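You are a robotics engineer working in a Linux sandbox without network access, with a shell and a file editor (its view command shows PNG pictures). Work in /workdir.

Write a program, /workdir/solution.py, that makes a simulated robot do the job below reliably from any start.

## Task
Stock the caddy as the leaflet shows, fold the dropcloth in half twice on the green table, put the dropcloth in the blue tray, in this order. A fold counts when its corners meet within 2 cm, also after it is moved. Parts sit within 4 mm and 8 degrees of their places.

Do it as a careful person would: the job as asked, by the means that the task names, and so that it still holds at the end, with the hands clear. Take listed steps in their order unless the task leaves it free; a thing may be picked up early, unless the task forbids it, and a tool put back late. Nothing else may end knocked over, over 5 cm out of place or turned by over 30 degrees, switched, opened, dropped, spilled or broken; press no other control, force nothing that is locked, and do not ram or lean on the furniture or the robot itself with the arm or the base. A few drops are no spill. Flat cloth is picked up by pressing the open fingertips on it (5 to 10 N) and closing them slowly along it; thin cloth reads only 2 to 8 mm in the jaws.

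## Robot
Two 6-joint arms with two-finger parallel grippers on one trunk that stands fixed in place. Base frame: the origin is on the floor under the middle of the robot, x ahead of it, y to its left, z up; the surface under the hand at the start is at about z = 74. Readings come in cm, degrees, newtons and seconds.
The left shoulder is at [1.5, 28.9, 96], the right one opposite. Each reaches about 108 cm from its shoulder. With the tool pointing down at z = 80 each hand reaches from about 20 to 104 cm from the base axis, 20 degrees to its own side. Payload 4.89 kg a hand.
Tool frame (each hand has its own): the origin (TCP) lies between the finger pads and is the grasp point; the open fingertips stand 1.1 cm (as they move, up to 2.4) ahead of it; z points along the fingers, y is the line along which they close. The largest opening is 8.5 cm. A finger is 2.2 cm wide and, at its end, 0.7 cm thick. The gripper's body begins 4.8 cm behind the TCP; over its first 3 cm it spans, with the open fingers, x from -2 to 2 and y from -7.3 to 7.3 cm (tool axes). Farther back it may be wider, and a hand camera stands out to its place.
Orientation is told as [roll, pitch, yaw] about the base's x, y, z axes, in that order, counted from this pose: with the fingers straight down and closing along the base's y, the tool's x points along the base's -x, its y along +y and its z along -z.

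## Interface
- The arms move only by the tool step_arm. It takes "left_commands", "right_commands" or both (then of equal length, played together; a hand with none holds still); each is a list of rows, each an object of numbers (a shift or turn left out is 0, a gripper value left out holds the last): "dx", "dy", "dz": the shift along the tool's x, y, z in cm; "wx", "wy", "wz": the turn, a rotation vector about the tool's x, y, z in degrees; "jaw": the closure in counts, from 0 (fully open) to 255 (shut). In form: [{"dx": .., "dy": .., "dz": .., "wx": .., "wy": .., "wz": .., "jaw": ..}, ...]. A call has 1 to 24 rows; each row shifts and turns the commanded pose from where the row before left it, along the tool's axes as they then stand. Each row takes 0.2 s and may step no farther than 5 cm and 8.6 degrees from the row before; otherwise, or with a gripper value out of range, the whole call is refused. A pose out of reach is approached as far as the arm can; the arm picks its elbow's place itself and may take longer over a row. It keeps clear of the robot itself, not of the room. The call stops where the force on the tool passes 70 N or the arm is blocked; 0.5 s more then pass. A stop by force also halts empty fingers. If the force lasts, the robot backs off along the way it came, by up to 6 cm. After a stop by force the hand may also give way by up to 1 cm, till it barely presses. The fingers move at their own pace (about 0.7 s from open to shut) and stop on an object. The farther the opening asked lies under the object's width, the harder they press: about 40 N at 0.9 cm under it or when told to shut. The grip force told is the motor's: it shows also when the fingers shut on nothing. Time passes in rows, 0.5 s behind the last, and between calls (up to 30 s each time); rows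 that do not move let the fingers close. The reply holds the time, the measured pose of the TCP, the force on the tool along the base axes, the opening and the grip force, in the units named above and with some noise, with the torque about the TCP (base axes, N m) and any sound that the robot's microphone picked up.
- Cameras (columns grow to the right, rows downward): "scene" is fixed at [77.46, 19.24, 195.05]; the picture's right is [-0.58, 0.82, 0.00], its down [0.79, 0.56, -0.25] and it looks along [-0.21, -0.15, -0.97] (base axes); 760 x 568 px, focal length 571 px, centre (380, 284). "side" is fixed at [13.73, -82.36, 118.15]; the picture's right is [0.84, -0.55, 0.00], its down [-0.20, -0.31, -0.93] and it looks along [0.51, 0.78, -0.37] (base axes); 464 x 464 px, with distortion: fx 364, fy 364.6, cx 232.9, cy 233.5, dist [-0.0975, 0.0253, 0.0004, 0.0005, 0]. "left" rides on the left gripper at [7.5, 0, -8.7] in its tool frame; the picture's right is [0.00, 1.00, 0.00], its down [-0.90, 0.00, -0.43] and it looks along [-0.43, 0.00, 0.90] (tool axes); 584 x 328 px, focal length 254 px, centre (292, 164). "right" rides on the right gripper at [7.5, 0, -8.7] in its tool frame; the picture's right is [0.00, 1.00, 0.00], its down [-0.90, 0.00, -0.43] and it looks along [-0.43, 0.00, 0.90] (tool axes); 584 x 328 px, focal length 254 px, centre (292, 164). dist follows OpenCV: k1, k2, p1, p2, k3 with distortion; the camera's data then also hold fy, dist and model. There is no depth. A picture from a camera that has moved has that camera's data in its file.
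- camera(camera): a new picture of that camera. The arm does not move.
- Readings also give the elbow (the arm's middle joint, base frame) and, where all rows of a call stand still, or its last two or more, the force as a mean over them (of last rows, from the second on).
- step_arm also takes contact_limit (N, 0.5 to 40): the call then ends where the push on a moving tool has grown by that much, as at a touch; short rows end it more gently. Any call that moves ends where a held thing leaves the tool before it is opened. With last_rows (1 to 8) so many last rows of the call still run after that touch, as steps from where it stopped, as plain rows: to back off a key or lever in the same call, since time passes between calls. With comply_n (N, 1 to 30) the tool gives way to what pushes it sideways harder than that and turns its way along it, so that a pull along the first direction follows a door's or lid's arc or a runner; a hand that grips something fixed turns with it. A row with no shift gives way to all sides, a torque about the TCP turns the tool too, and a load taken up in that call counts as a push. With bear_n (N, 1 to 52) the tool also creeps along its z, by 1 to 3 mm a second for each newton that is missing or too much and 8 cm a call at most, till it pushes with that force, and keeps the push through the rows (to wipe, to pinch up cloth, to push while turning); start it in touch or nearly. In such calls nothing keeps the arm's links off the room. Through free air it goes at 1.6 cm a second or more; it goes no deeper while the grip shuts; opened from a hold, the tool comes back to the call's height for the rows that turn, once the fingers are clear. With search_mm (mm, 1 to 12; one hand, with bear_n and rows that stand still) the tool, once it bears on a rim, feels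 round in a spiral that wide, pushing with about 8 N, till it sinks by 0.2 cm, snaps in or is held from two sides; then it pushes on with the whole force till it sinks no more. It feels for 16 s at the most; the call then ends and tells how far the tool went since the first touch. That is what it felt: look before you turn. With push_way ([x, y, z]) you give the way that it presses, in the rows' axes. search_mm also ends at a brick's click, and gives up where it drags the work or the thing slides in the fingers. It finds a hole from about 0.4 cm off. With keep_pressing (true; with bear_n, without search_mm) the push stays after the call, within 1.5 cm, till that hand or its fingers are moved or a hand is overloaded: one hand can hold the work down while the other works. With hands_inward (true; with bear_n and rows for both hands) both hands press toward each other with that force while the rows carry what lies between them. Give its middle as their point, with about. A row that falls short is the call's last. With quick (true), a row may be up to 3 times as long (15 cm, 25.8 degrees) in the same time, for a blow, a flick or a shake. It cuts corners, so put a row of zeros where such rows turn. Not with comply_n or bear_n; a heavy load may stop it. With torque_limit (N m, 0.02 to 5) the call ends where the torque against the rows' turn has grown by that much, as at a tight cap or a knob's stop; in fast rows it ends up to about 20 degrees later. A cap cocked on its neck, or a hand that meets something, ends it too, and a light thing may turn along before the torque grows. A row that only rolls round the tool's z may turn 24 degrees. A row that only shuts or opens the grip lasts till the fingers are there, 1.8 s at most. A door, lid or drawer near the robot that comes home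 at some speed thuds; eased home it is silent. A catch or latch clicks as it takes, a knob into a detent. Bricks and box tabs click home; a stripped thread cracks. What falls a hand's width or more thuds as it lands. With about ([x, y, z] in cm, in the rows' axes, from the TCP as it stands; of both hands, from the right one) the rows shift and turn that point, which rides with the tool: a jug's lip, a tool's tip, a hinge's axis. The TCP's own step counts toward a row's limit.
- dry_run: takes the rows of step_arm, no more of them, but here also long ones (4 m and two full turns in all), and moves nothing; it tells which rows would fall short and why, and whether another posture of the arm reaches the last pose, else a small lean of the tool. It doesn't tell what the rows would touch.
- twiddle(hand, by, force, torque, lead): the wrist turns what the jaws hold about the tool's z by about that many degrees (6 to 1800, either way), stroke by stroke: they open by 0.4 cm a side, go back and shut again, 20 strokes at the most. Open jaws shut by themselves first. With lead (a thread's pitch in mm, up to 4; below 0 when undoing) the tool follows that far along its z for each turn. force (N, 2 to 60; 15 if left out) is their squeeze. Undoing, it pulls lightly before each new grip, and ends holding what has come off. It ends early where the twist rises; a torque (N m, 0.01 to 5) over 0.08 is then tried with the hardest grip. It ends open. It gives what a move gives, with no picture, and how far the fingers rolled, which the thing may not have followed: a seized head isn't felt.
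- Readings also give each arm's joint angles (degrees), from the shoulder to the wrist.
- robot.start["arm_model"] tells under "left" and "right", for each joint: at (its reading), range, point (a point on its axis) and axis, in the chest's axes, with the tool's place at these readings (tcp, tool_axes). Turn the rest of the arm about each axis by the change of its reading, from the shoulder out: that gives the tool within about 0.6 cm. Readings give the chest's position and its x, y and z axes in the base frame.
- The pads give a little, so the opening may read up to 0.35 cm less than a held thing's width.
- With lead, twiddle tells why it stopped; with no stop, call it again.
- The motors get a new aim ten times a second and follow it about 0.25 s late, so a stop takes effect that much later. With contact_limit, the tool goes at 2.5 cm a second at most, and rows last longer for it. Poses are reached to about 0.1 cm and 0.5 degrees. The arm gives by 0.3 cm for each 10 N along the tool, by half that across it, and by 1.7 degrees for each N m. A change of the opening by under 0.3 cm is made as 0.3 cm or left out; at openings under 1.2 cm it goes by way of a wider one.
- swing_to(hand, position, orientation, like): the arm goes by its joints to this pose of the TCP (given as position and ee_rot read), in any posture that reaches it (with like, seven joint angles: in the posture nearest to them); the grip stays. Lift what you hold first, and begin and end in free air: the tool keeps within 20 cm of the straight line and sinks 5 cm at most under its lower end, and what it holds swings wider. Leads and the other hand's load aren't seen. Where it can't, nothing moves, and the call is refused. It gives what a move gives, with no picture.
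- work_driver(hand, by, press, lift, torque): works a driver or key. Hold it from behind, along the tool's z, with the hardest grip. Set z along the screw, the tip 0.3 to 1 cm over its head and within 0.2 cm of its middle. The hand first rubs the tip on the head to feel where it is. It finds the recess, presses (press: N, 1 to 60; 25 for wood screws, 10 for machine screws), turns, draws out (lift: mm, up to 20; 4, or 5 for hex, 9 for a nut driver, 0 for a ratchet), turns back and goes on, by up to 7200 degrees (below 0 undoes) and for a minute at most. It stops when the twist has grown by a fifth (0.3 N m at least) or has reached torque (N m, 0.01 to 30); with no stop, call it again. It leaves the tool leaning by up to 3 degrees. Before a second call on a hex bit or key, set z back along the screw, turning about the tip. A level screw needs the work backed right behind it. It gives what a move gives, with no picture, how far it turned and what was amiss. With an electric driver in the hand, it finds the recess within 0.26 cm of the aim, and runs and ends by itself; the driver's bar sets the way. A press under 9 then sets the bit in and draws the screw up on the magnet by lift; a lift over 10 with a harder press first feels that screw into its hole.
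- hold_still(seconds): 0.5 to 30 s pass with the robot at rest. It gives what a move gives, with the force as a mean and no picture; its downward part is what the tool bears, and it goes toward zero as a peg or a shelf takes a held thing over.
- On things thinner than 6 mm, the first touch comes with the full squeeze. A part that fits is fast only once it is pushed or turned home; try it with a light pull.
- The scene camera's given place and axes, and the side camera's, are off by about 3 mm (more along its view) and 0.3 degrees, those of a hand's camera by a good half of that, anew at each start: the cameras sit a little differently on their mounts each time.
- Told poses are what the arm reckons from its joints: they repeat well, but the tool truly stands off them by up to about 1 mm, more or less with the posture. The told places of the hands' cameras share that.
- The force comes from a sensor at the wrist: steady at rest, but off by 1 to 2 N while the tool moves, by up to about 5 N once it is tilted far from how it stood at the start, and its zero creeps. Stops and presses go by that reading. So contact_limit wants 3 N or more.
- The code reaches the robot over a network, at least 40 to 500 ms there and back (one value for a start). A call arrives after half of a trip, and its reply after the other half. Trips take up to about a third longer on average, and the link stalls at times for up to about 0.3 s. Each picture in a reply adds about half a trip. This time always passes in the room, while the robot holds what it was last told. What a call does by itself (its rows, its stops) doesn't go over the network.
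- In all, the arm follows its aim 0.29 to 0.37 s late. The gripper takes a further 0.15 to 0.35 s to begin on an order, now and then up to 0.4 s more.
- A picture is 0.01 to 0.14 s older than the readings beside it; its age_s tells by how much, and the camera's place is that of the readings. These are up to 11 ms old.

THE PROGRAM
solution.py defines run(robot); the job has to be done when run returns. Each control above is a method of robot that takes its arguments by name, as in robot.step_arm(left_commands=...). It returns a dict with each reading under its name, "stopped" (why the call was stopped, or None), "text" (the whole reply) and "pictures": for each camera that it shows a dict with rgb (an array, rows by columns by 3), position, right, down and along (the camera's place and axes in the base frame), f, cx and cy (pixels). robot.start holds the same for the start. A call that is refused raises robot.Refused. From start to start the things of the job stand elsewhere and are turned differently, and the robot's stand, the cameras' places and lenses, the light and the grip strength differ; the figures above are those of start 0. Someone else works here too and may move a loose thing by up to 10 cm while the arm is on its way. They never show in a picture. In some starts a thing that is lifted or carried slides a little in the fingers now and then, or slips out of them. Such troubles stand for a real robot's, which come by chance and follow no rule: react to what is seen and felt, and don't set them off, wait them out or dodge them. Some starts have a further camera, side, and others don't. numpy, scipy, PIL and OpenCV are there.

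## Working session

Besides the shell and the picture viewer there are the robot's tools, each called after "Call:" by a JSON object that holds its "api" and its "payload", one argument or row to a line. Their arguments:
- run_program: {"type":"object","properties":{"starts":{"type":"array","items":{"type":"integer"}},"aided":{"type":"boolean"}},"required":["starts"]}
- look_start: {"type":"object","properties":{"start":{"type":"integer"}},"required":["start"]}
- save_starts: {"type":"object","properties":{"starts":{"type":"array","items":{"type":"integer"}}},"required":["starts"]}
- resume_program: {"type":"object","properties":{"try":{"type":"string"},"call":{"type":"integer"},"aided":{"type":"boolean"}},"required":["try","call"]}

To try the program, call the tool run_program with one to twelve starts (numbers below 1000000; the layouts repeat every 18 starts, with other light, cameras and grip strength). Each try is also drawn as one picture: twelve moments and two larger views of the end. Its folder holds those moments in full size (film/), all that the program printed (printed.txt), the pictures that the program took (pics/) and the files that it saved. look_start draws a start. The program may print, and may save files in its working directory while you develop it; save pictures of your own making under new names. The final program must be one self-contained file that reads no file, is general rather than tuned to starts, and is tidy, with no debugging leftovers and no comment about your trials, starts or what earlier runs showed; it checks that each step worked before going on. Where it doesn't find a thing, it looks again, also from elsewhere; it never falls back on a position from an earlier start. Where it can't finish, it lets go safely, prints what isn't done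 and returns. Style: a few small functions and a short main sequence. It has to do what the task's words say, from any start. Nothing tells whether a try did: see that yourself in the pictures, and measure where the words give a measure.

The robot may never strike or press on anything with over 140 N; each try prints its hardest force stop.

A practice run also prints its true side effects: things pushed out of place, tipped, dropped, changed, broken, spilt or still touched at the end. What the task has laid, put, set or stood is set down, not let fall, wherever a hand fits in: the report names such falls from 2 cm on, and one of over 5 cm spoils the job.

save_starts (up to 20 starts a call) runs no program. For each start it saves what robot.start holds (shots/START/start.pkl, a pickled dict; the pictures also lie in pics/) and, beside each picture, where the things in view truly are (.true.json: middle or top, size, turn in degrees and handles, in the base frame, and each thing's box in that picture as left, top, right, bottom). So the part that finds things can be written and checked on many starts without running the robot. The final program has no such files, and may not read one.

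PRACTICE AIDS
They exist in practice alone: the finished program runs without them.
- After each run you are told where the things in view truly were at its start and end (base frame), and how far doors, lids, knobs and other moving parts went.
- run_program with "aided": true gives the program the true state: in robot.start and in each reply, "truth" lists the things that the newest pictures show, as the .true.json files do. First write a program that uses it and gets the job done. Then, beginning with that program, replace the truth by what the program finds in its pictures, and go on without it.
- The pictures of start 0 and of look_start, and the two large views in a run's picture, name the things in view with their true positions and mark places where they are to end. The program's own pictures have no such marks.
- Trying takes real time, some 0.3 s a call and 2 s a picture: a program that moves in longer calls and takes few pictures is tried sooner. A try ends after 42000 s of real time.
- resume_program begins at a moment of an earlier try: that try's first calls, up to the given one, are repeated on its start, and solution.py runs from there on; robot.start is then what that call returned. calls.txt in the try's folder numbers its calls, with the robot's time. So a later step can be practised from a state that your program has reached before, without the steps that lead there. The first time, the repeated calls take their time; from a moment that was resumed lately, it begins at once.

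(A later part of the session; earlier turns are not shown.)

```bash
cd /workdir; cat src/p4_stock.py
```

```text
# ---------------------------------------------------------------- stocking the caddy

CARRY = TABLE + 14
Grasp = namedtuple("Grasp", "tool hover over exit")


class Part:
    """A part, its seat in the caddy's frame, and the height at which it meets that seat."""

    def __init__(self, name, shape, colour, seat, rim, rivals=()):
        self.name, self.shape, self.tint, self.rivals = name, shape, colour, rivals
        self.seat, self.rim = vec(*seat), rim
        self.pose, self.held, self.seated = None, None, False


def leaflet_parts(patches):
    """The parts in the leaflet's order; each pot belongs in the well behind the patch of its colour."""
    white = patches[(patches[:, 2] - norm(patches[:, :2])).argmax()]
    return [Part("sanding block", BLOCK, white + (0.03, -0.02, -1.1), SLOT, CADDY_TOP),
            Part("tape roll", TAPE, white + (-0.49, 0.49, -0.4), HUB, TABLE + 2.4),
            Part("filler bottle", BOTTLE, white + (0.62, -0.85, -0.7), HUB, TABLE + 2.4),
            *(Part("roller sleeve", SLEEVE, white + (0.03, -0.58, -0.4), peg, TABLE + 6) for peg in PEGS),
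            *(Part("sample pot", POT, patch, (WELL_X, y), CADDY_TOP, patches) for patch, y in zip(patches, WELLS_Y))]


def solid_of(shape, pose):
    if lies(pose):
        return Solid(middle_of(shape, pose)[:2], heading(pose.axes[:, 2]), vec(shape.height / 2, shape.radius), 0,
                     TABLE, TABLE + 2 * shape.radius)
    radius = shape.radius + 0.07 * (shape is POT)
    return Solid(pose.place[:2], heading(pose.axes[:, 0]), vec(*shape.half), radius,
                 pose.place[2], pose.place[2] + shape.height)


class Bench:
    """Where the caddy, the parts and the furniture were last seen."""

    def __init__(self, caddy, corner, shelf, parts):
        self.caddy, self.corner, self.shelf, self.parts, self.tray = caddy, corner, shelf, parts, None

    def in_caddy(self, xy, z):
        return Pose(placed(vec(*xy, z), self.caddy[:2], self.caddy[2]), spin(self.caddy[2]))

    def caddy_solids(self):
        blocks = [((0, 0), (9.2, 13), 0, CADDY_FLOOR), ((-5.4, 0), (3.8, 13), 0, CADDY_TOP),
                  (SLOT, (5.2, 1.9), 0, CADDY_TOP), *((peg, (0, 0), 0.35, TABLE + 6) for peg in PEGS)]
        return [Solid(self.in_caddy(xy, 0).place[:2], self.caddy[2], vec(*half), radius, TABLE, top)
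                for xy, half, radius, top in blocks]

    def stocked_caddy(self):
        return Solid(self.caddy[:2], self.caddy[2], vec(9.2, 13), 0, TABLE, CADDY_FLOOR + 10)

    def part_solids(self, without=None):
        poses = [(part, self.in_caddy(part.seat, CADDY_FLOOR) if part.seated else part.pose) for part in self.parts]
        return [solid_of(part.shape, pose) for part, pose in poses if pose and part is not without]

    def furniture(self):
        """The table, and the leaflet's stand with its shelf, legs and sloping board."""
        return [Solid(self.corner + (35, 63), 0, vec(35, 63), 0, 0, TABLE),
                Solid(self.shelf + (10, 0), 0, vec(10, 22.4), 0, SHELF_TOP - 1.8, SHELF_TOP),
                Solid(self.shelf + (12.5, 0), 0, vec(10, 20), 0, TABLE, SHELF_TOP),
                Solid(self.shelf + (11, 0), 0, vec(10, 21.5), 0, SHELF_TOP, SHELF_TOP + 27, 0.72)]

    def solids(self, without=None):
        return self.furniture() + self.caddy_solids() + self.part_solids(without)


def survey_views(arms, caddy):
    """Pictures that together cover the table around the caddy."""
    rise(arms, RIGHT)
    eyes = ((2, 4, 38, 18), (4, 25, 40, 15), (18, 22, 40, 10), (18, 4, 40, 10), (22, -9, 35, 12))
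    return [arms.view(RIGHT, vec(caddy[:2] + (x, y), TABLE + z), 0, pitch, 1.5) for x, y, z, pitch in eyes]


def rise(arms, hand, height=CARRY + 4.5):
    """Lift a hand over the things on the table; near an end of its reach it is drawn toward the middle."""
    if arms.aim[hand].place[2] < height - 0.5:
        inward = vec(unit(SHOULDER[hand] + (50, 0) - arms.aim[hand].place[:2]), 0)
        poses = [shifted(at_height(arms.aim[hand], height), inward * draw) for draw in (0, 4, 9)]
        arms.move(hand, next((pose for pose in poses if arms.reaches({hand: [pose]})), poses[0]), step=3)


def study_bench(arms):
    """Find the caddy, calibrate the right camera on it, then find the furniture and the parts."""
    for eye in ((42, -35), (58, -35), (45, -10), (35, -55), (45, 15)):
        first = arms.view(RIGHT, vec(*eye, TABLE + 48), width=1.5)
        caddy = find_caddy([first], vec(*eye) + (8, 0), (28, 32))
        if caddy is not None:
            break
    else:
        raise Setback("the caddy was not found")
    views = ((-3, -4, 30, 70, 15), (-3, 4, 30, -70, 15), (-5, 0, 34, 0, 20))
    close = [arms.view(RIGHT, vec(caddy[:2] + (x, y), TABLE + z), yaw, pitch) for x, y, z, yaw, pitch in views]
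    wide = survey_views(arms, caddy)
    caddy, arms.camera_error[RIGHT] = calibrate([first, wide[0], *close], caddy)
    pictures = [picture.correct(arms.camera_error[RIGHT]) for picture in [first, *close, *wide]]
    bench = Bench(caddy, *find_furniture(pictures, caddy), leaflet_parts(patch_tints(close[-1], caddy)))
    note("bench", bench.caddy, bench.corner - caddy[:2], bench.shelf - caddy[:2])
    find_parts(pictures, bench)
    return bench


def missing_parts(bench):
    return [part for part in bench.parts if not (part.seated or part.pose)]


def find_parts(pictures, bench):
    """Note where each missing part stands, or where it lies if it is one that can roll over."""
    low, high = bench.corner + (2.6, -1), vec(bench.shelf[0] + 4, bench.caddy[1] + 45)
    for lying in (False, True):
        for part in missing_parts(bench):
            if not (lying and part.shape.flank is None):
                others = bench.part_solids()
                found = find_resting(pictures, part, lying, (low + high) / 2, (high - low) / 2, 0.2)
                part.pose = next((pose for pose in found if gap(middle_of(part.shape, pose), others) > 1), None)


def survey(arms, bench):
    """Find all loose parts anew; for those that do not show, look closer, farther and under the shelf."""
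    pictures = survey_views(arms, bench.caddy)
    locate_caddy(pictures[0], bench, bench.part_solids())
    for part in bench.parts:
        part.pose = None
    find_parts(pictures, bench)
    for x, y, z, pitch in ((14, -6, 22, -28), (14, 16, 22, -28), (14, 2, 30, 5), (12, 22, 30, 5), (-4, 20, 30, 5), (14, 38, 36, 5)):
        if missing_parts(bench):
            find_parts([arms.view(RIGHT, vec(bench.caddy[:2] + (x, y), TABLE + z), 0, pitch)], bench)


def locate_caddy(picture, bench, solids):
    caddy, quality = fit_caddy([picture], bench.caddy, solids)
    note("caddy", caddy, quality)
    if quality < 0.6:
        caddy = find_caddy([picture], bench.caddy[:2], (13, 13))
    if caddy is None:
        raise Setback("the caddy is not where it was")
    bench.caddy = caddy


def locate_part(arms, part):
    """Measure a part from close above, or at a slant if it does not show from there."""
    if part.pose is None:
        raise Setback("it was not found")
    rise(arms, RIGHT)
    xy = middle_of(part.shape, part.pose)[:2]
    for back, height, pitch in ((8, 26.5, 0), (23, 22, -28)):
        picture = arms.view(RIGHT, vec(xy - (back, 0), TABLE + height), 0, pitch, part.shape.width + 1.4)
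        found = find_resting([picture], part, lies(part.pose), xy, (1.5, 1.5), 0.1)
        if found:
            part.pose = found[0]
            return
    raise Setback("it is no longer where it was")


def lying_grasp_poses(shape, pose):
    """Tool poses that would hold a lying part at a slant from its top end, so that it can be stood up; each has a cost."""
    for side, slant, share in product((1, -1), (45, 55, 35, 25), (0.55, 0.65, 0.4)):
        yaw = heading(side * pose.axes[:, 2])
        axes = tool_axes(yaw, side * slant)
        pad = pose.place + pose.axes[:, 2] * shape.height * share + (0, 0, 0.4)
        cost = abs(yaw) / 400 + abs(slant - 45) / 50 + abs(share - 0.55)
        yield cost, Pose(pad - axes[:, 2] * (fingertip(shape.width) - 1), axes)


def grasp_poses(shape, pose, lean):
    """Tool poses that would hold a standing part, each with a cost for being awkward or off the wanted lean."""
    yaws, offsets, rolls = range(-120, 121, 15), (0,), (0,)
    if shape is BLOCK:
        yaws = [wrap(heading(pose.axes[:, 0]) + flip) for flip in (0, 180)]
        offsets, rolls = (0, -1.5, 1.5, -3, 3, -3.8, 3.8), (0, -7, 7)
    sides = (-4.38, 4.38) if shape is TAPE else (0,)
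    pitches = (0, -15, 15, -30, 30, -45, 45, -60, 60)
    for yaw, pitch, roll, offset, side, share in product(yaws, pitches, rolls, offsets, sides, (1, 0.7)):
        axes = tool_axes(yaw, pitch, roll)
        pad = pose.place + placed(vec(offset, side, shape.height - shape.depth * share + 1), (0, 0), yaw)
        cost = abs(yaw) / 400 + abs(offset) / 15 + abs(pitch - lean) / 50 + 0.5 * bool(pitch - lean or roll) + 0.7 * (1 - share)
        yield cost, Pose(pad - axes[:, 2] * (fingertip(shape.width) - 1), axes)


def check_grasp(bench, part, tool):
    """The way to and from a grasp, and the least room that the hand and the part have on it."""
    shape, solids = part.shape, bench.solids(part)
    hand = spread_out(tool, hand_points(shape.width + 1.4))
    body = hand[(hand - tool.place) @ tool.axes[:, 2] < -5]
    back = -6 * tool.axes[:, 2]
    over = back + (0, 0, max(0, CARRY - hand[:, 2].min() - back[2]))
    room = min(gap(hand, solids).min(), gap(body, [solid_of(shape, part.pose)]).min(), forearm_room(RIGHT, tool, solids),
               *(gap(hand + back + (over - back) * share, solids).min() for share in (0, 0.3, 0.6)))
    rim = spread_out(part.pose, np.concatenate([shape.top[:, 0], shape.top[:, 0] * (1, 1, not lies(part.pose))]))
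    overlap = rim[:, 0].max() - bench.shelf[0] + 1.2 if rim[:, 1].min() < bench.shelf[1] + 23.5 else 0
    exits = [vec(0, 0, 0.4)]
    if overlap > 0:
        exits = [vec(-overlap, overlap * slant, 0.4) for slant in (0, -0.6, 0.6, -1.2, 1.2, -2, 2)]
    both = np.concatenate([hand, rim])
    rooms = [min(gap(both + way + (0, 0, lift), solids).min() for lift in (0, 3, 6)) for way in exits]
    best = int(np.argmax(np.minimum(rooms, 0.8)))
    return min(room, rooms[best]), Grasp(tool, shifted(tool, back), shifted(tool, over), exits[best])


def plan_grasp(arms, bench, part, lean=0):
    """The least awkward grasp that has room and is in reach, or None."""
    rated = []
    tools = lying_grasp_poses(part.shape, part.pose) if lies(part.pose) else grasp_poses(part.shape, part.pose, lean)
    for cost, tool in sorted(tools, key=lambda entry: entry[0]):
        if len(rated) > 6 and max(entry[0] for entry in rated) > 1.1 - cost:
            break
        room, grasp = check_grasp(bench, part, tool)
        if room > 0.25:
            rated.append((min(room, 1.1) - cost, room, grasp))
    for _, room, grasp in sorted(rated, key=lambda entry: -entry[0])[:25]:
        if arms.reaches({RIGHT: [grasp.over, grasp.hover, grasp.tool, shifted(grasp.tool, grasp.exit + (0, 0, CARRY - TABLE))]}):
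            note("grasp", part.name, room, grasp.tool.place, grasp.tool.axes[:, 2], heading(-grasp.tool.axes[:, 0]), grasp.exit)
            return grasp
    return None


def holds(arms, part):
    return abs(arms.width(RIGHT) - part.shape.width) < 0.4 and arms.squeeze(RIGHT) > 4


def pick_up(arms, part, grasp):
    """Take a part and lift it over the others; its pose in the tool frame goes into part.held."""
    shape = part.shape
    arms.move(RIGHT, grasp.over, width=shape.width + 1.4)
    if arms.feel(RIGHT, grasp.hover, grasp.tool):
        guesses = [shifted(part.pose, vec(shift, 0)) for shift in around(0.4)]
        pose, quality = best_fit([arms.look(RIGHT)], shape, guesses, RESTING)
        note("before closing", pose.place - part.pose.place, quality)
        if quality > FAIR_FIT - 0.1 and norm(pose.place - part.pose.place) < 0.6:
            arms.grip([RIGHT], shape.width - (0.4 if shape is TAPE else 0.7))
    if not holds(arms, part):
        arms.grip([RIGHT], shape.width + 1.4)
        arms.move(RIGHT, grasp.hover, grasp.over, step=1.5)
        raise Setback("the fingers did not get hold of it")
    part.held, part.pose = relative(grasp.tool, part.pose), None
    out = shifted(grasp.tool, grasp.exit)
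    up = shifted(out, (0, 0, CARRY - TABLE - grasp.exit[2]))
    arms.move(RIGHT, out, out, up, up, step=(0.8, 1, 3, 1))


def carrying(held, pose):
    """The tool pose that brings a held part to this pose."""
    return compose(pose, relative(held, Pose(np.zeros(3), np.eye(3))))


def plan_release(arms, bench, part, spot, turns):
    """Of the part's possible turns at a spot, the one that leaves the hand most room; None if there is none."""
    hand, solids, rated = hand_points(part.shape.width + 0.8), bench.solids(part), []
    for angle in turns:
        tool = carrying(part.held, Pose(spot.place, spot.axes @ spin(angle)))
        room = min(gap(spread_out(tool, hand), solids).min(), forearm_room(RIGHT, tool, solids))
        if room > 0.05:
            rated.append((min(room, 0.7) - abs(wrap(heading(tool.axes[:, 1]) - 90)) / 100, angle, tool))
    for _, angle, tool in sorted(rated, key=lambda entry: -entry[0])[:12]:
        if arms.reaches({RIGHT: [shifted(tool, (0, 0, CARRY - spot.place[2])), tool]}):
            return angle
    return None


def measure_held(arms, bench, part):
    """Measure the part in the fingers and the caddy under it in one picture."""
    if not holds(arms, part):
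        raise Setback("it slipped out of the fingers")
    picture = arms.look(RIGHT)
    held, quality = find_in_hand(picture, part.shape, part.held)
    note("held", held.place - part.held.place, turn_between(part.held.axes, held.axes), quality)
    if quality > FAIR_FIT:
        part.held = held
    locate_caddy(picture, bench, bench.part_solids() + [solid_of(part.shape, compose(picture.tool, part.held))])


def insert(arms, bench, part):
    """Lower the held part into its seat; tells whether it went in."""
    turns = (0, 180) if part.shape is BLOCK else range(0, 360, 5)
    angle = plan_release(arms, bench, part, bench.in_caddy(part.seat, CADDY_FLOOR), turns)
    if angle is None:
        return False

    def tool(xy, z):
        spot = bench.in_caddy(xy, z)
        return carrying(part.held, Pose(spot.place, spot.axes @ spin(angle)))

    for shift in [vec(0, 0), *around(0.14)[:5]]:
        arms.move(RIGHT, tool((WELL_X, part.seat[1]), CARRY), step=4)
        measure_held(arms, bench, part)
        above, start = tool(part.seat + shift, CARRY), tool(part.seat + shift, part.rim + 0.7)
        arms.move(RIGHT, above, above, start, step=2.5)
        error = vec((compose(arms.pose(RIGHT), part.held).place - compose(start, part.held).place)[:2], 0)
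        end = shifted(tool(part.seat + shift, CADDY_FLOOR - 0.7), -error)
        arms.feel(RIGHT, shifted(start, -error), end, limit=5, step=0.3)
        foot = compose(arms.pose(RIGHT), part.held).place[2]
        note("insert", part.name, shift, error, foot)
        if holds(arms, part) and foot < (part.rim + 0.35 if part.shape is TAPE else CADDY_FLOOR + 0.8):
            return True
        arms.move(RIGHT, above, above, step=2)
    return False


def let_go(arms, part):
    arms.grip([RIGHT], part.shape.width + 0.8)
    part.held = None
    clear = shifted(arms.aim[RIGHT], -6 * arms.aim[RIGHT].axes[:, 2])
    arms.move(RIGHT, clear, at_height(clear, max(clear.place[2], CARRY + 4.5)), step=(2, 3))


def set_aside(arms, bench, part):
    """Stand the held part on the roomiest free spot of the table."""
    spots = level_grid(bench.caddy[:2] + (13, 12), (14, 18), TABLE + 2, 2).reshape(-1, 3)
    shelf = Solid(bench.shelf + (7, 0), 0, vec(10, 24), 0, TABLE, SHELF_TOP)
    cloth_side = Solid(bench.caddy[:2] + (0, 56), 0, vec(60, 30), 0, TABLE, SHELF_TOP)
    room = gap(spots, bench.caddy_solids()[1:] + bench.part_solids(part) + [shelf, cloth_side]
               + [bench.caddy_solids()[0]._replace(top=SHELF_TOP)])
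    for index in np.argsort(-room)[:40]:
        spot = Pose(vec(spots[index, :2], TABLE), np.eye(3))
        angle = plan_release(arms, bench, part, spot, (0, 180) if part.shape is BLOCK else range(0, 360, 15))
        if angle is not None:
            down = carrying(part.held, Pose(spot.place, spin(angle)))
            above = shifted(down, (0, 0, CARRY - TABLE))
            arms.move(RIGHT, at_height(arms.aim[RIGHT], max(arms.aim[RIGHT].place[2], above.place[2])), above, above,
                      shifted(down, (0, 0, 2.5)), step=3)
            arms.feel(RIGHT, shifted(down, (0, 0, -0.3)), limit=4, step=0.3)
            part.pose = Pose(spot.place, spin(angle))
            return let_go(arms, part)
    raise Unfinished(f"there is no room to put the {part.name} down")


def is_seated(pictures, bench, part):
    seat = bench.in_caddy(part.seat, CADDY_FLOOR)
    pose, quality = fit_part(pictures, part.shape, seat, (0.3, 0.3, 0.2, 1, 1, 2), bench.part_solids(part))
    note("seated?", part.name, pose.place - seat.place, quality)
    return quality > 0.42 and norm(pose.place - seat.place) < 0.7


def make_room(arms, bench, part):
    """Move the nearest loose neighbour of a part out of the way."""
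    others = [other for other in bench.parts if other.pose and other is not part]
    for other in sorted(others, key=lambda other: norm(other.pose.place - part.pose.place))[:2]:
        locate_part(arms, other)
        grasp = plan_grasp(arms, bench, other)
        if grasp:
            pick_up(arms, other, grasp)
            return set_aside(arms, bench, other)
    raise Setback("there is no room to take hold of it")


def advance(arms, bench, part):
    """Bring a part into its seat, or at least a step nearer to that."""
    locate_part(arms, part)
    upright = Pose(bench.in_caddy(part.seat, CADDY_FLOOR + part.shape.height - part.shape.depth + 1).place, tool_axes())
    lean = 0 if arms.reaches({RIGHT: [at_height(upright, CARRY), upright]}) else 15
    grasp = plan_grasp(arms, bench, part, lean)
    if grasp is None:
        return make_room(arms, bench, part)
    pick_up(arms, part, grasp)
    if grasp.tool.axes[2, 2] > -toward(lean + 2)[0] or not insert(arms, bench, part):
        return set_aside(arms, bench, part)
    let_go(arms, part)
    part.seated = is_seated([arms.look(RIGHT)], bench, part)


def recover(arms, bench):
    """After a setback: put down what is held and look the table over again."""
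    for part in bench.parts:
        if part.held and holds(arms, part):
            set_aside(arms, bench, part)
        part.held = None
    survey(arms, bench)


def stock_caddy(arms, bench):
    """Seat the parts in the leaflet's order; one that will not go in is tried again after the others."""
    for part in bench.parts * 2:
        for _ in range(6):
            try:
                if not part.seated:
                    advance(arms, bench, part)
            except Setback as setback:
                print(f"{part.name}: {setback}")
                recover(arms, bench)
    left_over = [part.name for part in bench.parts if not part.seated]
    if left_over:
        raise Unfinished(f"not in the caddy: {', '.join(left_over)}")
```

```bash
cd /workdir; cat src/p5_sheet.py; sed -n 1,260p src/p6_cloth.py
```

```text
# ---------------------------------------------------------------- seeing the cloth and the tray

CELL = 0.2
CLOTH_LENGTH, CLOTH_WIDTH = 50.0, 35.0
Tip = namedtuple("Tip", "xy inward quality flaw")
Sheet = namedtuple("Sheet", "outline area middle tips whole")


def corners_of(solid):
    half = solid.half + solid.radius
    return np.array([placed(vec(half * signs, z), solid.xy + ((z - solid.bottom) * solid.lean, 0), solid.yaw)
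                     for signs in product((-1, 1), repeat=2) for z in (solid.bottom, solid.top)])


def cloth_evidence(picture, grid):
    """Positive where the picture shows cloth, negative where it shows something else, NaN where it shows nothing.

    The cloth is more orange than the table, except where it is overexposed.
    """
    image = cv2.GaussianBlur(picture.rgb, (0, 0), 0.8)
    colours = sample(image, picture.pixels(grid))
    warmth, exposure = tint(colours)[..., :2] @ (1, -0.5), colours[..., 0] / max(np.percentile(image[..., 0], 99.5), 222)
    seen = picture.shows(grid) & (colours[..., 0] > 22)
    plain = warmth[seen & (exposure < 0.95)]
    if len(plain) < 500:
        return np.full(warmth.shape, np.nan)
    table = np.percentile(plain[plain > np.percentile(plain, 40) - 0.2], 10)
    limit = table + np.interp(exposure, (0.8, 0.93, 0.97), (0.155, 0.115, 0))
    return np.where(seen, warmth - limit, np.nan)


def largest_patch(mask, grid):
    """The outline of the largest patch of a mask on a level grid, in even steps of CELL; None if there is none."""
    def border(image):
        return max(cv2.findContours(image, cv2.RETR_EXTERNAL, cv2.CHAIN_APPROX_NONE)[0], key=cv2.contourArea, default=None)

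    contour = border(cv2.morphologyEx(mask.astype(np.uint8), cv2.MORPH_OPEN, np.ones((3, 3), np.uint8)))
    if contour is None or cv2.contourArea(contour) * CELL ** 2 < 25:
        return None
    patch = cv2.fillPoly(np.zeros(mask.shape, np.uint8), [contour], 1)
    contour = border(cv2.morphologyEx(patch, cv2.MORPH_CLOSE, cv2.getStructuringElement(cv2.MORPH_ELLIPSE, (15, 15))))
    points = grid[contour[:, 0, 1], contour[:, 0, 0], :2]
    points = sum(np.roll(points, k, 0) for k in (-1, 0, 1)) / 3
    along = np.cumsum(norm(points - np.roll(points, 1, 0)))
    steps = np.arange(0, along[-1], CELL)
    return np.stack([np.interp(steps, along, values, period=along[-1]) for values in points.T], -1)


def fit_corner(outline, index):
    """Where the straight legs on both sides of an outline's point cross, and how far they are from a flat corner."""
    legs = [outline[(index + side * np.arange(7, 40)) % len(outline)] for side in (-1, 1)]
    normals = np.array([np.linalg.svd(leg - leg.mean(0))[2][1] for leg in legs])
    levels = [leg @ normal for leg, normal in zip(legs, normals)]
    crossing = np.linalg.lstsq(normals, np.mean(levels, axis=1))[0]
    return crossing, max(np.ptp(levels, axis=1).max() / 2, norm(outline - crossing).min() - 0.2, 3 * abs(normals[0] @ normals[1]))


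def find_tips(outline):
    """The points where an outline comes to a tip; the quality tells how much each is like a true corner."""
    def legs(length):
        return [(np.roll(outline, side * round(length / CELL), 0) - outline) @ (1, 1j) for side in (-1, 1)]

    def angles(length):
        ahead, behind = legs(length)
        return np.degrees(np.angle(behind / ahead)) % 360

    blunt = angles(1.6) + angles(3.5)
    likeness = np.mean([np.exp(-((angles(length) - 93) / 22) ** 2) for length in (1.6, 3.5, 7, 12)], axis=0)
    halfway = np.degrees(np.angle(legs(5)[0])) + angles(5) / 2
    tips = []
    for index in np.argsort(blunt)[:(blunt < 290).sum()]:
        if all(norm(outline[index] - tip.xy) > 4 for tip in tips):
            corner, flaw = fit_corner(outline, index)
            tips.append(Tip(corner if flaw < 0.6 else outline[index], toward(halfway[index]), likeness[index], flaw))
    return tips


def straight_run(outline, start, side, most=54):
    """How far an outline runs straight on from one of its points: the point where that ends."""
    points = np.roll(outline[::side], -norm(outline[::side] - start).argmin(), 0)
    for count in range(min(len(points) // 2, round(most / CELL)), 10, -3):
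        if np.abs((points[:count] - start) @ toward(heading(points[count] - start) + 90)).max() < 1:
            break
    return points[count]


def find_hem(sheet):
    """The left and right corner of a short edge that lies flat and single on the robot's side of the cloth, or None."""
    for left, right in product([tip.xy for tip in sheet.tips if tip.flaw < 0.9], repeat=2):
        inward = toward(heading(left - right) - 90)
        if abs(norm(left - right) - CLOTH_WIDTH) < 1.6 and inward[0] > 0.8 and norm(straight_run(sheet.outline, left, 1) - right) < 3.5:
            runs = [(straight_run(sheet.outline, corner, side) - corner) @ inward for corner, side in ((left, -1), (right, 1))]
            note("hem", left, right, runs)
            if min(runs) > 24 and sheet.area > 1200:
                return np.array([left, right])
    return None


def see_cloth(pictures, bench):
    """The cloth's outline on the table, or None."""
    grid = level_grid(bench.corner + (33.5, 75), (33, 47), TABLE + 0.2, CELL)
    for picture in pictures:
        for solid in bench.furniture()[1:] + [bench.stocked_caddy()]:
            picture.hide(corners_of(solid._replace(radius=0.7)))
    evidence = np.fmin.reduce([cloth_evidence(picture, grid) for picture in pictures])
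    outline = largest_patch(evidence > 0, grid)
    if outline is None:
        return None
    shape = cv2.moments(outline.astype(np.float32))
    unseen = cv2.dilate(np.isnan(evidence).astype(np.uint8), np.ones((5, 5), np.uint8))
    hidden = outline[unseen[tuple(np.round((outline - grid[0, 0, :2]) / CELL).astype(int).T)] > 0]
    tips = [tip for tip in find_tips(outline) if not (norm(hidden - tip.xy) < 1.5).any()]
    return Sheet(outline, shape["m00"], vec(shape["m10"], shape["m01"]) / shape["m00"], tips, len(hidden) * CELL < 4)


def blueness(picture, grid):
    """How much bluer than the table the picture is on a grid, NaN where it shows nothing."""
    colours = sample(cv2.GaussianBlur(picture.rgb, (0, 0), 0.8), picture.pixels(grid)) + 4
    blue = np.where(picture.shows(grid), np.log(colours[..., 2] / colours[..., 1]), np.nan)
    return blue - np.nanpercentile(blue, 15)


def see_tray(pictures, bench):
    """The blue tray as far as it is seen, with its long side along its own x; None if it is not seen."""
    grid = level_grid(bench.corner + (35, 98), (33, 28), TABLE + 4, CELL)
    outline = largest_patch(np.fmin.reduce([blueness(picture, grid) for picture in pictures]) > 0.16, grid)
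    if outline is None:
        return None
    middle, size, yaw = cv2.minAreaRect(outline.astype(np.float32))
    return Solid(vec(*middle), wrap(yaw + 90 * (size[1] > size[0]), 180), np.sort(size)[::-1] / 2 - 2, 2, TABLE, TABLE + 4)


def fit_rectangle(outline):
    """The corners, anticlockwise, of the four straight edges that best follow an outline, and its worst misfit."""
    corners = cv2.boxPoints(cv2.minAreaRect(outline.astype(np.float32))).astype(float)
    for _ in range(2):
        sides = np.roll(corners, -1, 0) - corners
        offsets = (outline[:, None] - corners) @ (1, 1j) / (unit(sides) @ (1, 1j))
        nearest, lines = np.abs(offsets.imag).argmin(1), []
        for k in range(4):
            points = outline[nearest == k].astype(np.float32)
            if len(points) < 10:
                return corners, 99.0
            dx, dy, x, y = cv2.fitLine(points, cv2.DIST_HUBER, 0.3, 0.01, 0.01)[:, 0]
            lines.append((-dy, dx, dy * x - dx * y))
        crossings = np.cross(np.roll(lines, 1, 0), lines)
        corners = crossings[:, :2] / crossings[:, 2:]
    return corners, max(np.abs(offsets.imag).min(1).max(), 0.7 * norm(outline[:, None] - corners).min(0).max())


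# ---------------------------------------------------------------- holding the cloth

Pinch = namedtuple("Pinch", "xy yaw turn opening next_turn bias", defaults=[0, np.zeros(2)])
Plan = namedtuple("Plan", "hold lifting laying")
FOLDED_SIZE = {1: (25.25, 35.5), 2: (17.65, 25.4)}
ONE_LAYER, FIN_DRAG = 0.305, 5


class Missed(Setback):
    """A pinch has caught no cloth."""


def lane(bench):
    """The y of the middle of the free table between the caddy and the tray."""
    return min((bench.caddy[1] + 13.6 + corners_of(bench.tray)[:, 1].min()) / 2, bench.caddy[1] + 41)


def obstacles(bench):
    """The things on the table; of the tray, its four walls."""
    half = bench.tray.half + bench.tray.radius
    walls = [bench.tray._replace(xy=placed(vec(side * (half - 0.3) * axis, 0), bench.tray.xy, bench.tray.yaw)[:2],
                                 half=(half - 0.3) * axis[::-1], radius=0.3) for axis in np.eye(2) for side in (-1, 1)]
    return bench.solids()[1:] + walls


def has_room(arms, bench, ways):
    """Whether the hands keep clear of the table, of the things on it and of each other on their ways."""
    outside, solids = hand_points(4.5), obstacles(bench)
    tools = {hand: [between(*pair, share) for pair in zip([arms.aim[hand]] + way, way) for share in (0.25, 0.5, 0.75, 1)]
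             for hand, way in ways.items()}
    hands = np.array([[spread_out(tool, outside) for tool in way] for way in tools.values()])
    return (hands[..., outside[:, 2] < -2, 2].min() > TABLE + 0.5 and gap(hands, solids).min() > 0.5
            and all(forearm_room(hand, tool, solids) > 0.5 for hand in tools for tool in tools[hand][3::4])
            and (len(hands) == 1 or norm(hands[0][:, ::2, None] - hands[1][:, None, ::2]).min() > 4))


def possible(arms, bench, ways):
    return has_room(arms, bench, ways) and arms.reaches(ways)


def lies_clear(bench, end, direction, length, width):
    """Whether cloth of this size that reaches back from a place would lie on the free table."""
    border = placed(frame(length / 2, width / 2, TABLE + 1, -length / 2)[:, 0], end, heading(direction))
    return gap(border, obstacles(bench)).min() > 0.8 and border[:, 0].min() > bench.corner[0] + 1


def look_down(arms, targets, height):
    """Pictures of the table around a target for each hand."""
    ways = {}
    for hand, xy in targets.items():
        rise(arms, hand)
        for pitch, lower in ((15, 0), (5, 0), (-5, 0), (-15, 0), (-25, 0), (-35, 0), (28, 0), (15, 10)):
            axes = tool_axes(0, pitch)
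            eye = vec(xy - (height * np.tan(np.radians(13 - pitch)), 0), TABLE + height - lower)
            if arms.reaches({hand: [Pose(eye - axes @ CAMERA_MOUNT, axes)]}):
                ways[hand] = [Pose(eye - axes @ CAMERA_MOUNT, axes)]
                break
    if ways:
        arms.go(ways, width=1.5)
    return [arms.look(hand) for hand in targets]


def park(arms, bench, hand):
    """Take a hand out of the other one's way."""
    rise(arms, hand)
    arms.move(hand, Pose(vec(42, lane(bench) + SIDE[hand] * 50, 112), tool_axes()))


def find_tray(arms, bench):
    pictures, tray = [], None
    for shift in ((0, 0), (-10, 0), (14, 0), (0, 12), (0, -12)):
        pictures += look_down(arms, {LEFT: (tray.xy if tray else bench.corner + (28, 100)) + shift}, 45)
        tray = see_tray(pictures, bench)
        if tray and np.abs(tray.half - (14.9, 10.9)).max() < 0.6:
            bench.tray = tray._replace(half=tray.half - 0.6)
            note("tray", tray)
            return
    raise Unfinished("the blue tray was not found")


def look_at_cloth(arms, bench):
    """The cloth's outline, from as many views as it takes to see all of it."""
    pictures, sheet = [], None
    centre = vec(bench.caddy[0] + 8, lane(bench))
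    for shift in ((0, 0), (12, 0), (-11, 0), (4, 20), (0, -14)):
        pictures += look_down(arms, {hand: centre + shift + (0, SIDE[hand] * 15) for hand in HANDS}, 50)
        sheet = see_cloth(pictures, bench)
        if sheet and sheet.whole:
            break
    if sheet is None:
        raise Unfinished("the cloth is not on the table")
    note("sheet", sheet.area, sheet.whole, [(tip.xy, tip.flaw) for tip in sheet.tips if tip.flaw < 1.2], truth(arms, "seen") is None)
    return sheet


def look_past(arms, bench, holder):
    """The cloth that trails behind the hand that holds it, as seen by the other hand."""
    hand, pictures = OTHER[holder], []
    for back in (23, 42):
        target = vec(max(fingertips_of(arms, holder)[0][0] - back, 30), lane(bench) + SIDE[hand] * 5)
        pictures += look_down(arms, {hand: target}, 54)
        pictures[-1].hide(spread_out(arms.aim[holder], hand_points(1)))
    sheet = see_cloth(pictures, bench)
    if sheet is None:
        raise Setback("the cloth does not lie where it was drawn")
    note("sheet", sheet.area, sheet.whole, [(tip.xy, tip.flaw) for tip in sheet.tips if tip.flaw < 1.2], truth(arms, "seen") is None)
    return sheet


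def fingertips_of(arms, hand):
    """The place of a hand's shut fingertips, and their height over the table."""
    point = spread_out(arms.aim[hand], vec(0, 0, fingertip(0)))
    return point[:2], point[2] - TABLE


def fingertips_at(xy, height, axes, opening=0.0):
    """The tool pose with the fingertips' lowest edge at this height over the table."""
    return Pose(vec(xy, TABLE + height + 1.1 * abs(axes[2, 0])) - axes[:, 2] * fingertip(opening), axes)


def tipped(axes, swing):
    """Tool axes with the fingers swung toward a level direction, by as many degrees as that is long."""
    return turn([swing[1], -swing[0], 0]) @ axes


def reaching(hand, xy, height, axes):
    """Like fingertips_at, but with the fingers swung outward or inward as far as the arm needs to get there."""
    out = xy - SHOULDER[hand]
    for lean in range(0, 50, 3):
        cos, sin = toward(lean)
        if np.hypot(norm(out) - 26.7 * sin - 10 * cos, TABLE + height - 96 + 26.7 * cos - 10 * sin) < 80:
            break
    return fingertips_at(xy, height, tipped(axes, unit(out) * (lean - 2.3 * max(0, 30 - norm(out)))))


def pinch_at(hand, xy, direction, yaw, opening, next_turn=0):
    """A pinch that has this yaw once it is turned so that a direction in the cloth points to the other hand's side."""
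    turning = wrap(-90 * SIDE[hand] - heading(direction))
    return Pinch(xy, yaw - turning, turning, opening, next_turn)


def kept(arms, hand, turning=0):
    """The hold that a hand has already, as a pinch that is to be turned by so much, or else back to no yaw."""
    yaw = wrap(heading(arms.aim[hand].axes[:, 1]) - 90)
    return Pinch(fingertips_of(arms, hand)[0], yaw, -yaw if turning is None else turning - wrap(yaw, 30), 0)


def approach(tool, pinch):
    """The way from a pose down to a pinch; it keeps to its own side at first."""
    low = fingertips_at(pinch.xy, 0, tipped(tool_axes(pinch.yaw), 2.5 * pinch.bias), pinch.opening)
    x, y, z = tool.place - low.place
    return [shifted(low, offset) for offset in ((0.2 * x, 0.6 * y, np.clip(0.6 * z, 14, 19)), (0, 0, 13), (0, 0, 3), (0, 0, 1.5), (0, 0, 0))]


def retreat(hand, tool):
    """The way out of the cloth that a hand has laid down."""
    out = shifted(tool, (0, 0, 1.2) - 3.5 * tool.axes[:, 2])
    x, y, z = spread_out(out, vec(0, 0, fingertip(0)))
    return [out, reaching(hand, vec(x, y), z - TABLE + 12, tool_axes(heading(tool.axes[:, 1]) - 90))]


def holds_cloth(arms, hand):
    return 0.08 < arms.width(hand) < 2.5 and arms.squeeze(hand) > 2


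def opening_of(pinches):
    return max(pinch.opening for pinch in pinches.values())


def in_turn(stages):
    return {hand: [stage[hand] for stage in stages] for hand in stages[0]}


class Hold:
    """Pinches of one or both hands that carry the cloth as one, and swing it to face a given way."""

    def __init__(self, pinches, facing=0, rise=0, stretch=0):
        ends = [pinches[hand].xy for hand in HANDS if hand in pinches]
        self.pinches, self.facing, self.middle = pinches, facing, np.mean(ends, axis=0)
        self.across = heading(ends[0] - ends[-1])
        self.span = np.hypot(norm(ends[0] - ends[-1]), rise) + stretch

    def at(self, xy, height, share=1, tilt=(0, 0)):
        """The hands' poses with the middle between their fingertips at a place, after a share of the swing."""
        half = toward(self.across + wrap(self.facing + 90 - self.across) * share) * self.span / 2
        return {hand: reaching(hand, xy + SIDE[hand] * half, height, tipped(tool_axes(pinch.yaw + (pinch.turn + self.facing) * share), tilt))
                for hand, pinch in self.pinches.items()}

    def lifting(self, xy, height):
        """Stages that lift the cloth and swing it to hang at a place."""
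        return [self.at(self.middle + (xy - self.middle) * share, min(height, limit), share)
                for share, limit in ((0, 28), (0.3, 50), (0.65, height), (1, height))]

    def drawing(self, bench, start, end, hang, low, tilt=0):
        """Stages that draw the hanging cloth onto the table, so that all its layers trail straight behind the hands.

        Where it hangs beyond the table's near edge, that edge sweeps it back; elsewhere it touches down at a glance.
        """
        direction = unit(end - start)
        first = [(0, hang - 9)] if start[0] < bench.corner[0] - 4 else [(0, hang + 2), (12, hang - 3)]
        return ([self.at(start + direction * ahead, height) for ahead, height in first]
                + [self.at(end - direction * back, low + rest, 1, -direction * tilt) for back, rest in ((4, 1.5), (0, 0))])

    def ways(self, arms, stages):
        """The hands' ways down to their pinches and on through the stages."""
        return {hand: (approach(arms.aim[hand], pinch) if pinch.opening else [arms.aim[hand]] * 5) + [stage[hand] for stage in stages]
                + retreat(hand, stages[-1][hand]) for hand, pinch in self.pinches.items()}


def present_hold(arms, hands, facing=0):
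    return Hold({hand: kept(arms, hand) for hand in hands}, facing)


def play(arms, shifts, widths=None, **options):
    """Shift the hands row by row, in base axes, and keep their aims up to date."""
    jaws = [{"jaw": jaw_counts(width)} for width in widths] if widths else [{}] * 24
    arms.send({hand: [row_between(arms.aim[hand], shifted(arms.aim[hand], shift)) | jaw for shift, jaw in zip(steps, jaws)]
               for hand, steps in shifts.items()}, **options)
    for hand, steps in shifts.items():
        arms.aim[hand] = arms.pose(hand) if arms.reading["stopped"] else shifted(arms.aim[hand], np.sum(steps, axis=0))


def gather(arms, pinches, opening):
    """Shut the fingers slowly with their tips kept on the table; in a pinch with a bias, only one finger travels."""
    widths = [*np.arange(opening, 1.3, -0.45), 0]
    steps = [(0, 0)] + [((before - after) / 2, fingertip(after) - fingertip(before)) for before, after in zip(widths, widths[1:])]
    play(arms, {hand: [vec(pinch.bias * slide, lift) for slide, lift in steps + [(0, 0)] * 2] for hand, pinch in pinches.items()},
         widths[1:] + [0] * 3)


def hover(arms, pinches):
    """Bring the open fingertips just over their pinches."""
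    arms.go({hand: approach(arms.aim[hand], pinch)[:-1] for hand, pinch in pinches.items()},
            step=(4.8, 4.8, 3.5, 1.6), width=opening_of(pinches))


def press_on(arms, pinches, force):
    """Press the hovering fingertips on the cloth."""
    idle = {hand: arms.force(hand)[2] for hand in pinches}
    arms.follow({hand: approach(arms.aim[hand], pinch)[-1:] for hand, pinch in pinches.items()}, step=0.35, contact_limit=force + 4)
    for _ in range(6):
        lack = {hand: force + idle[hand] - arms.force(hand)[2] for hand in pinches}
        if max(map(abs, lack.values())) < 2.5:
            break
        play(arms, {hand: np.outer((1, 0, 0), (0, 0, -0.03 * lack[hand])) for hand in pinches})


def pinch_up(arms, pinches, force=8, bunch=2.5):
    """Gather the cloth between the hovering fingertips and lift it a little; they may not close on a thicker bunch."""
    note("", peek(arms, pinches, "over"))
    press_on(arms, pinches, force)
    gather(arms, pinches, opening_of(pinches))
    for _ in range(2):
        if arms.reading["stopped"]:
            gather(arms, pinches, min(map(arms.width, pinches)))
    bunched = any(arms.width(hand) > bunch and arms.squeeze(hand) > 10 for hand in pinches)
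    arms.follow({hand: [shifted(arms.aim[hand], (0, 0, 2.5 * (not bunched)))] for hand in pinches}, step=1)
    note("PINCH", [(hand[0], pinch.xy, pinch.yaw, arms.width(hand), arms.squeeze(hand)) for hand, pinch in pinches.items()], bunched, peek(arms, pinches, "pinched"))
```

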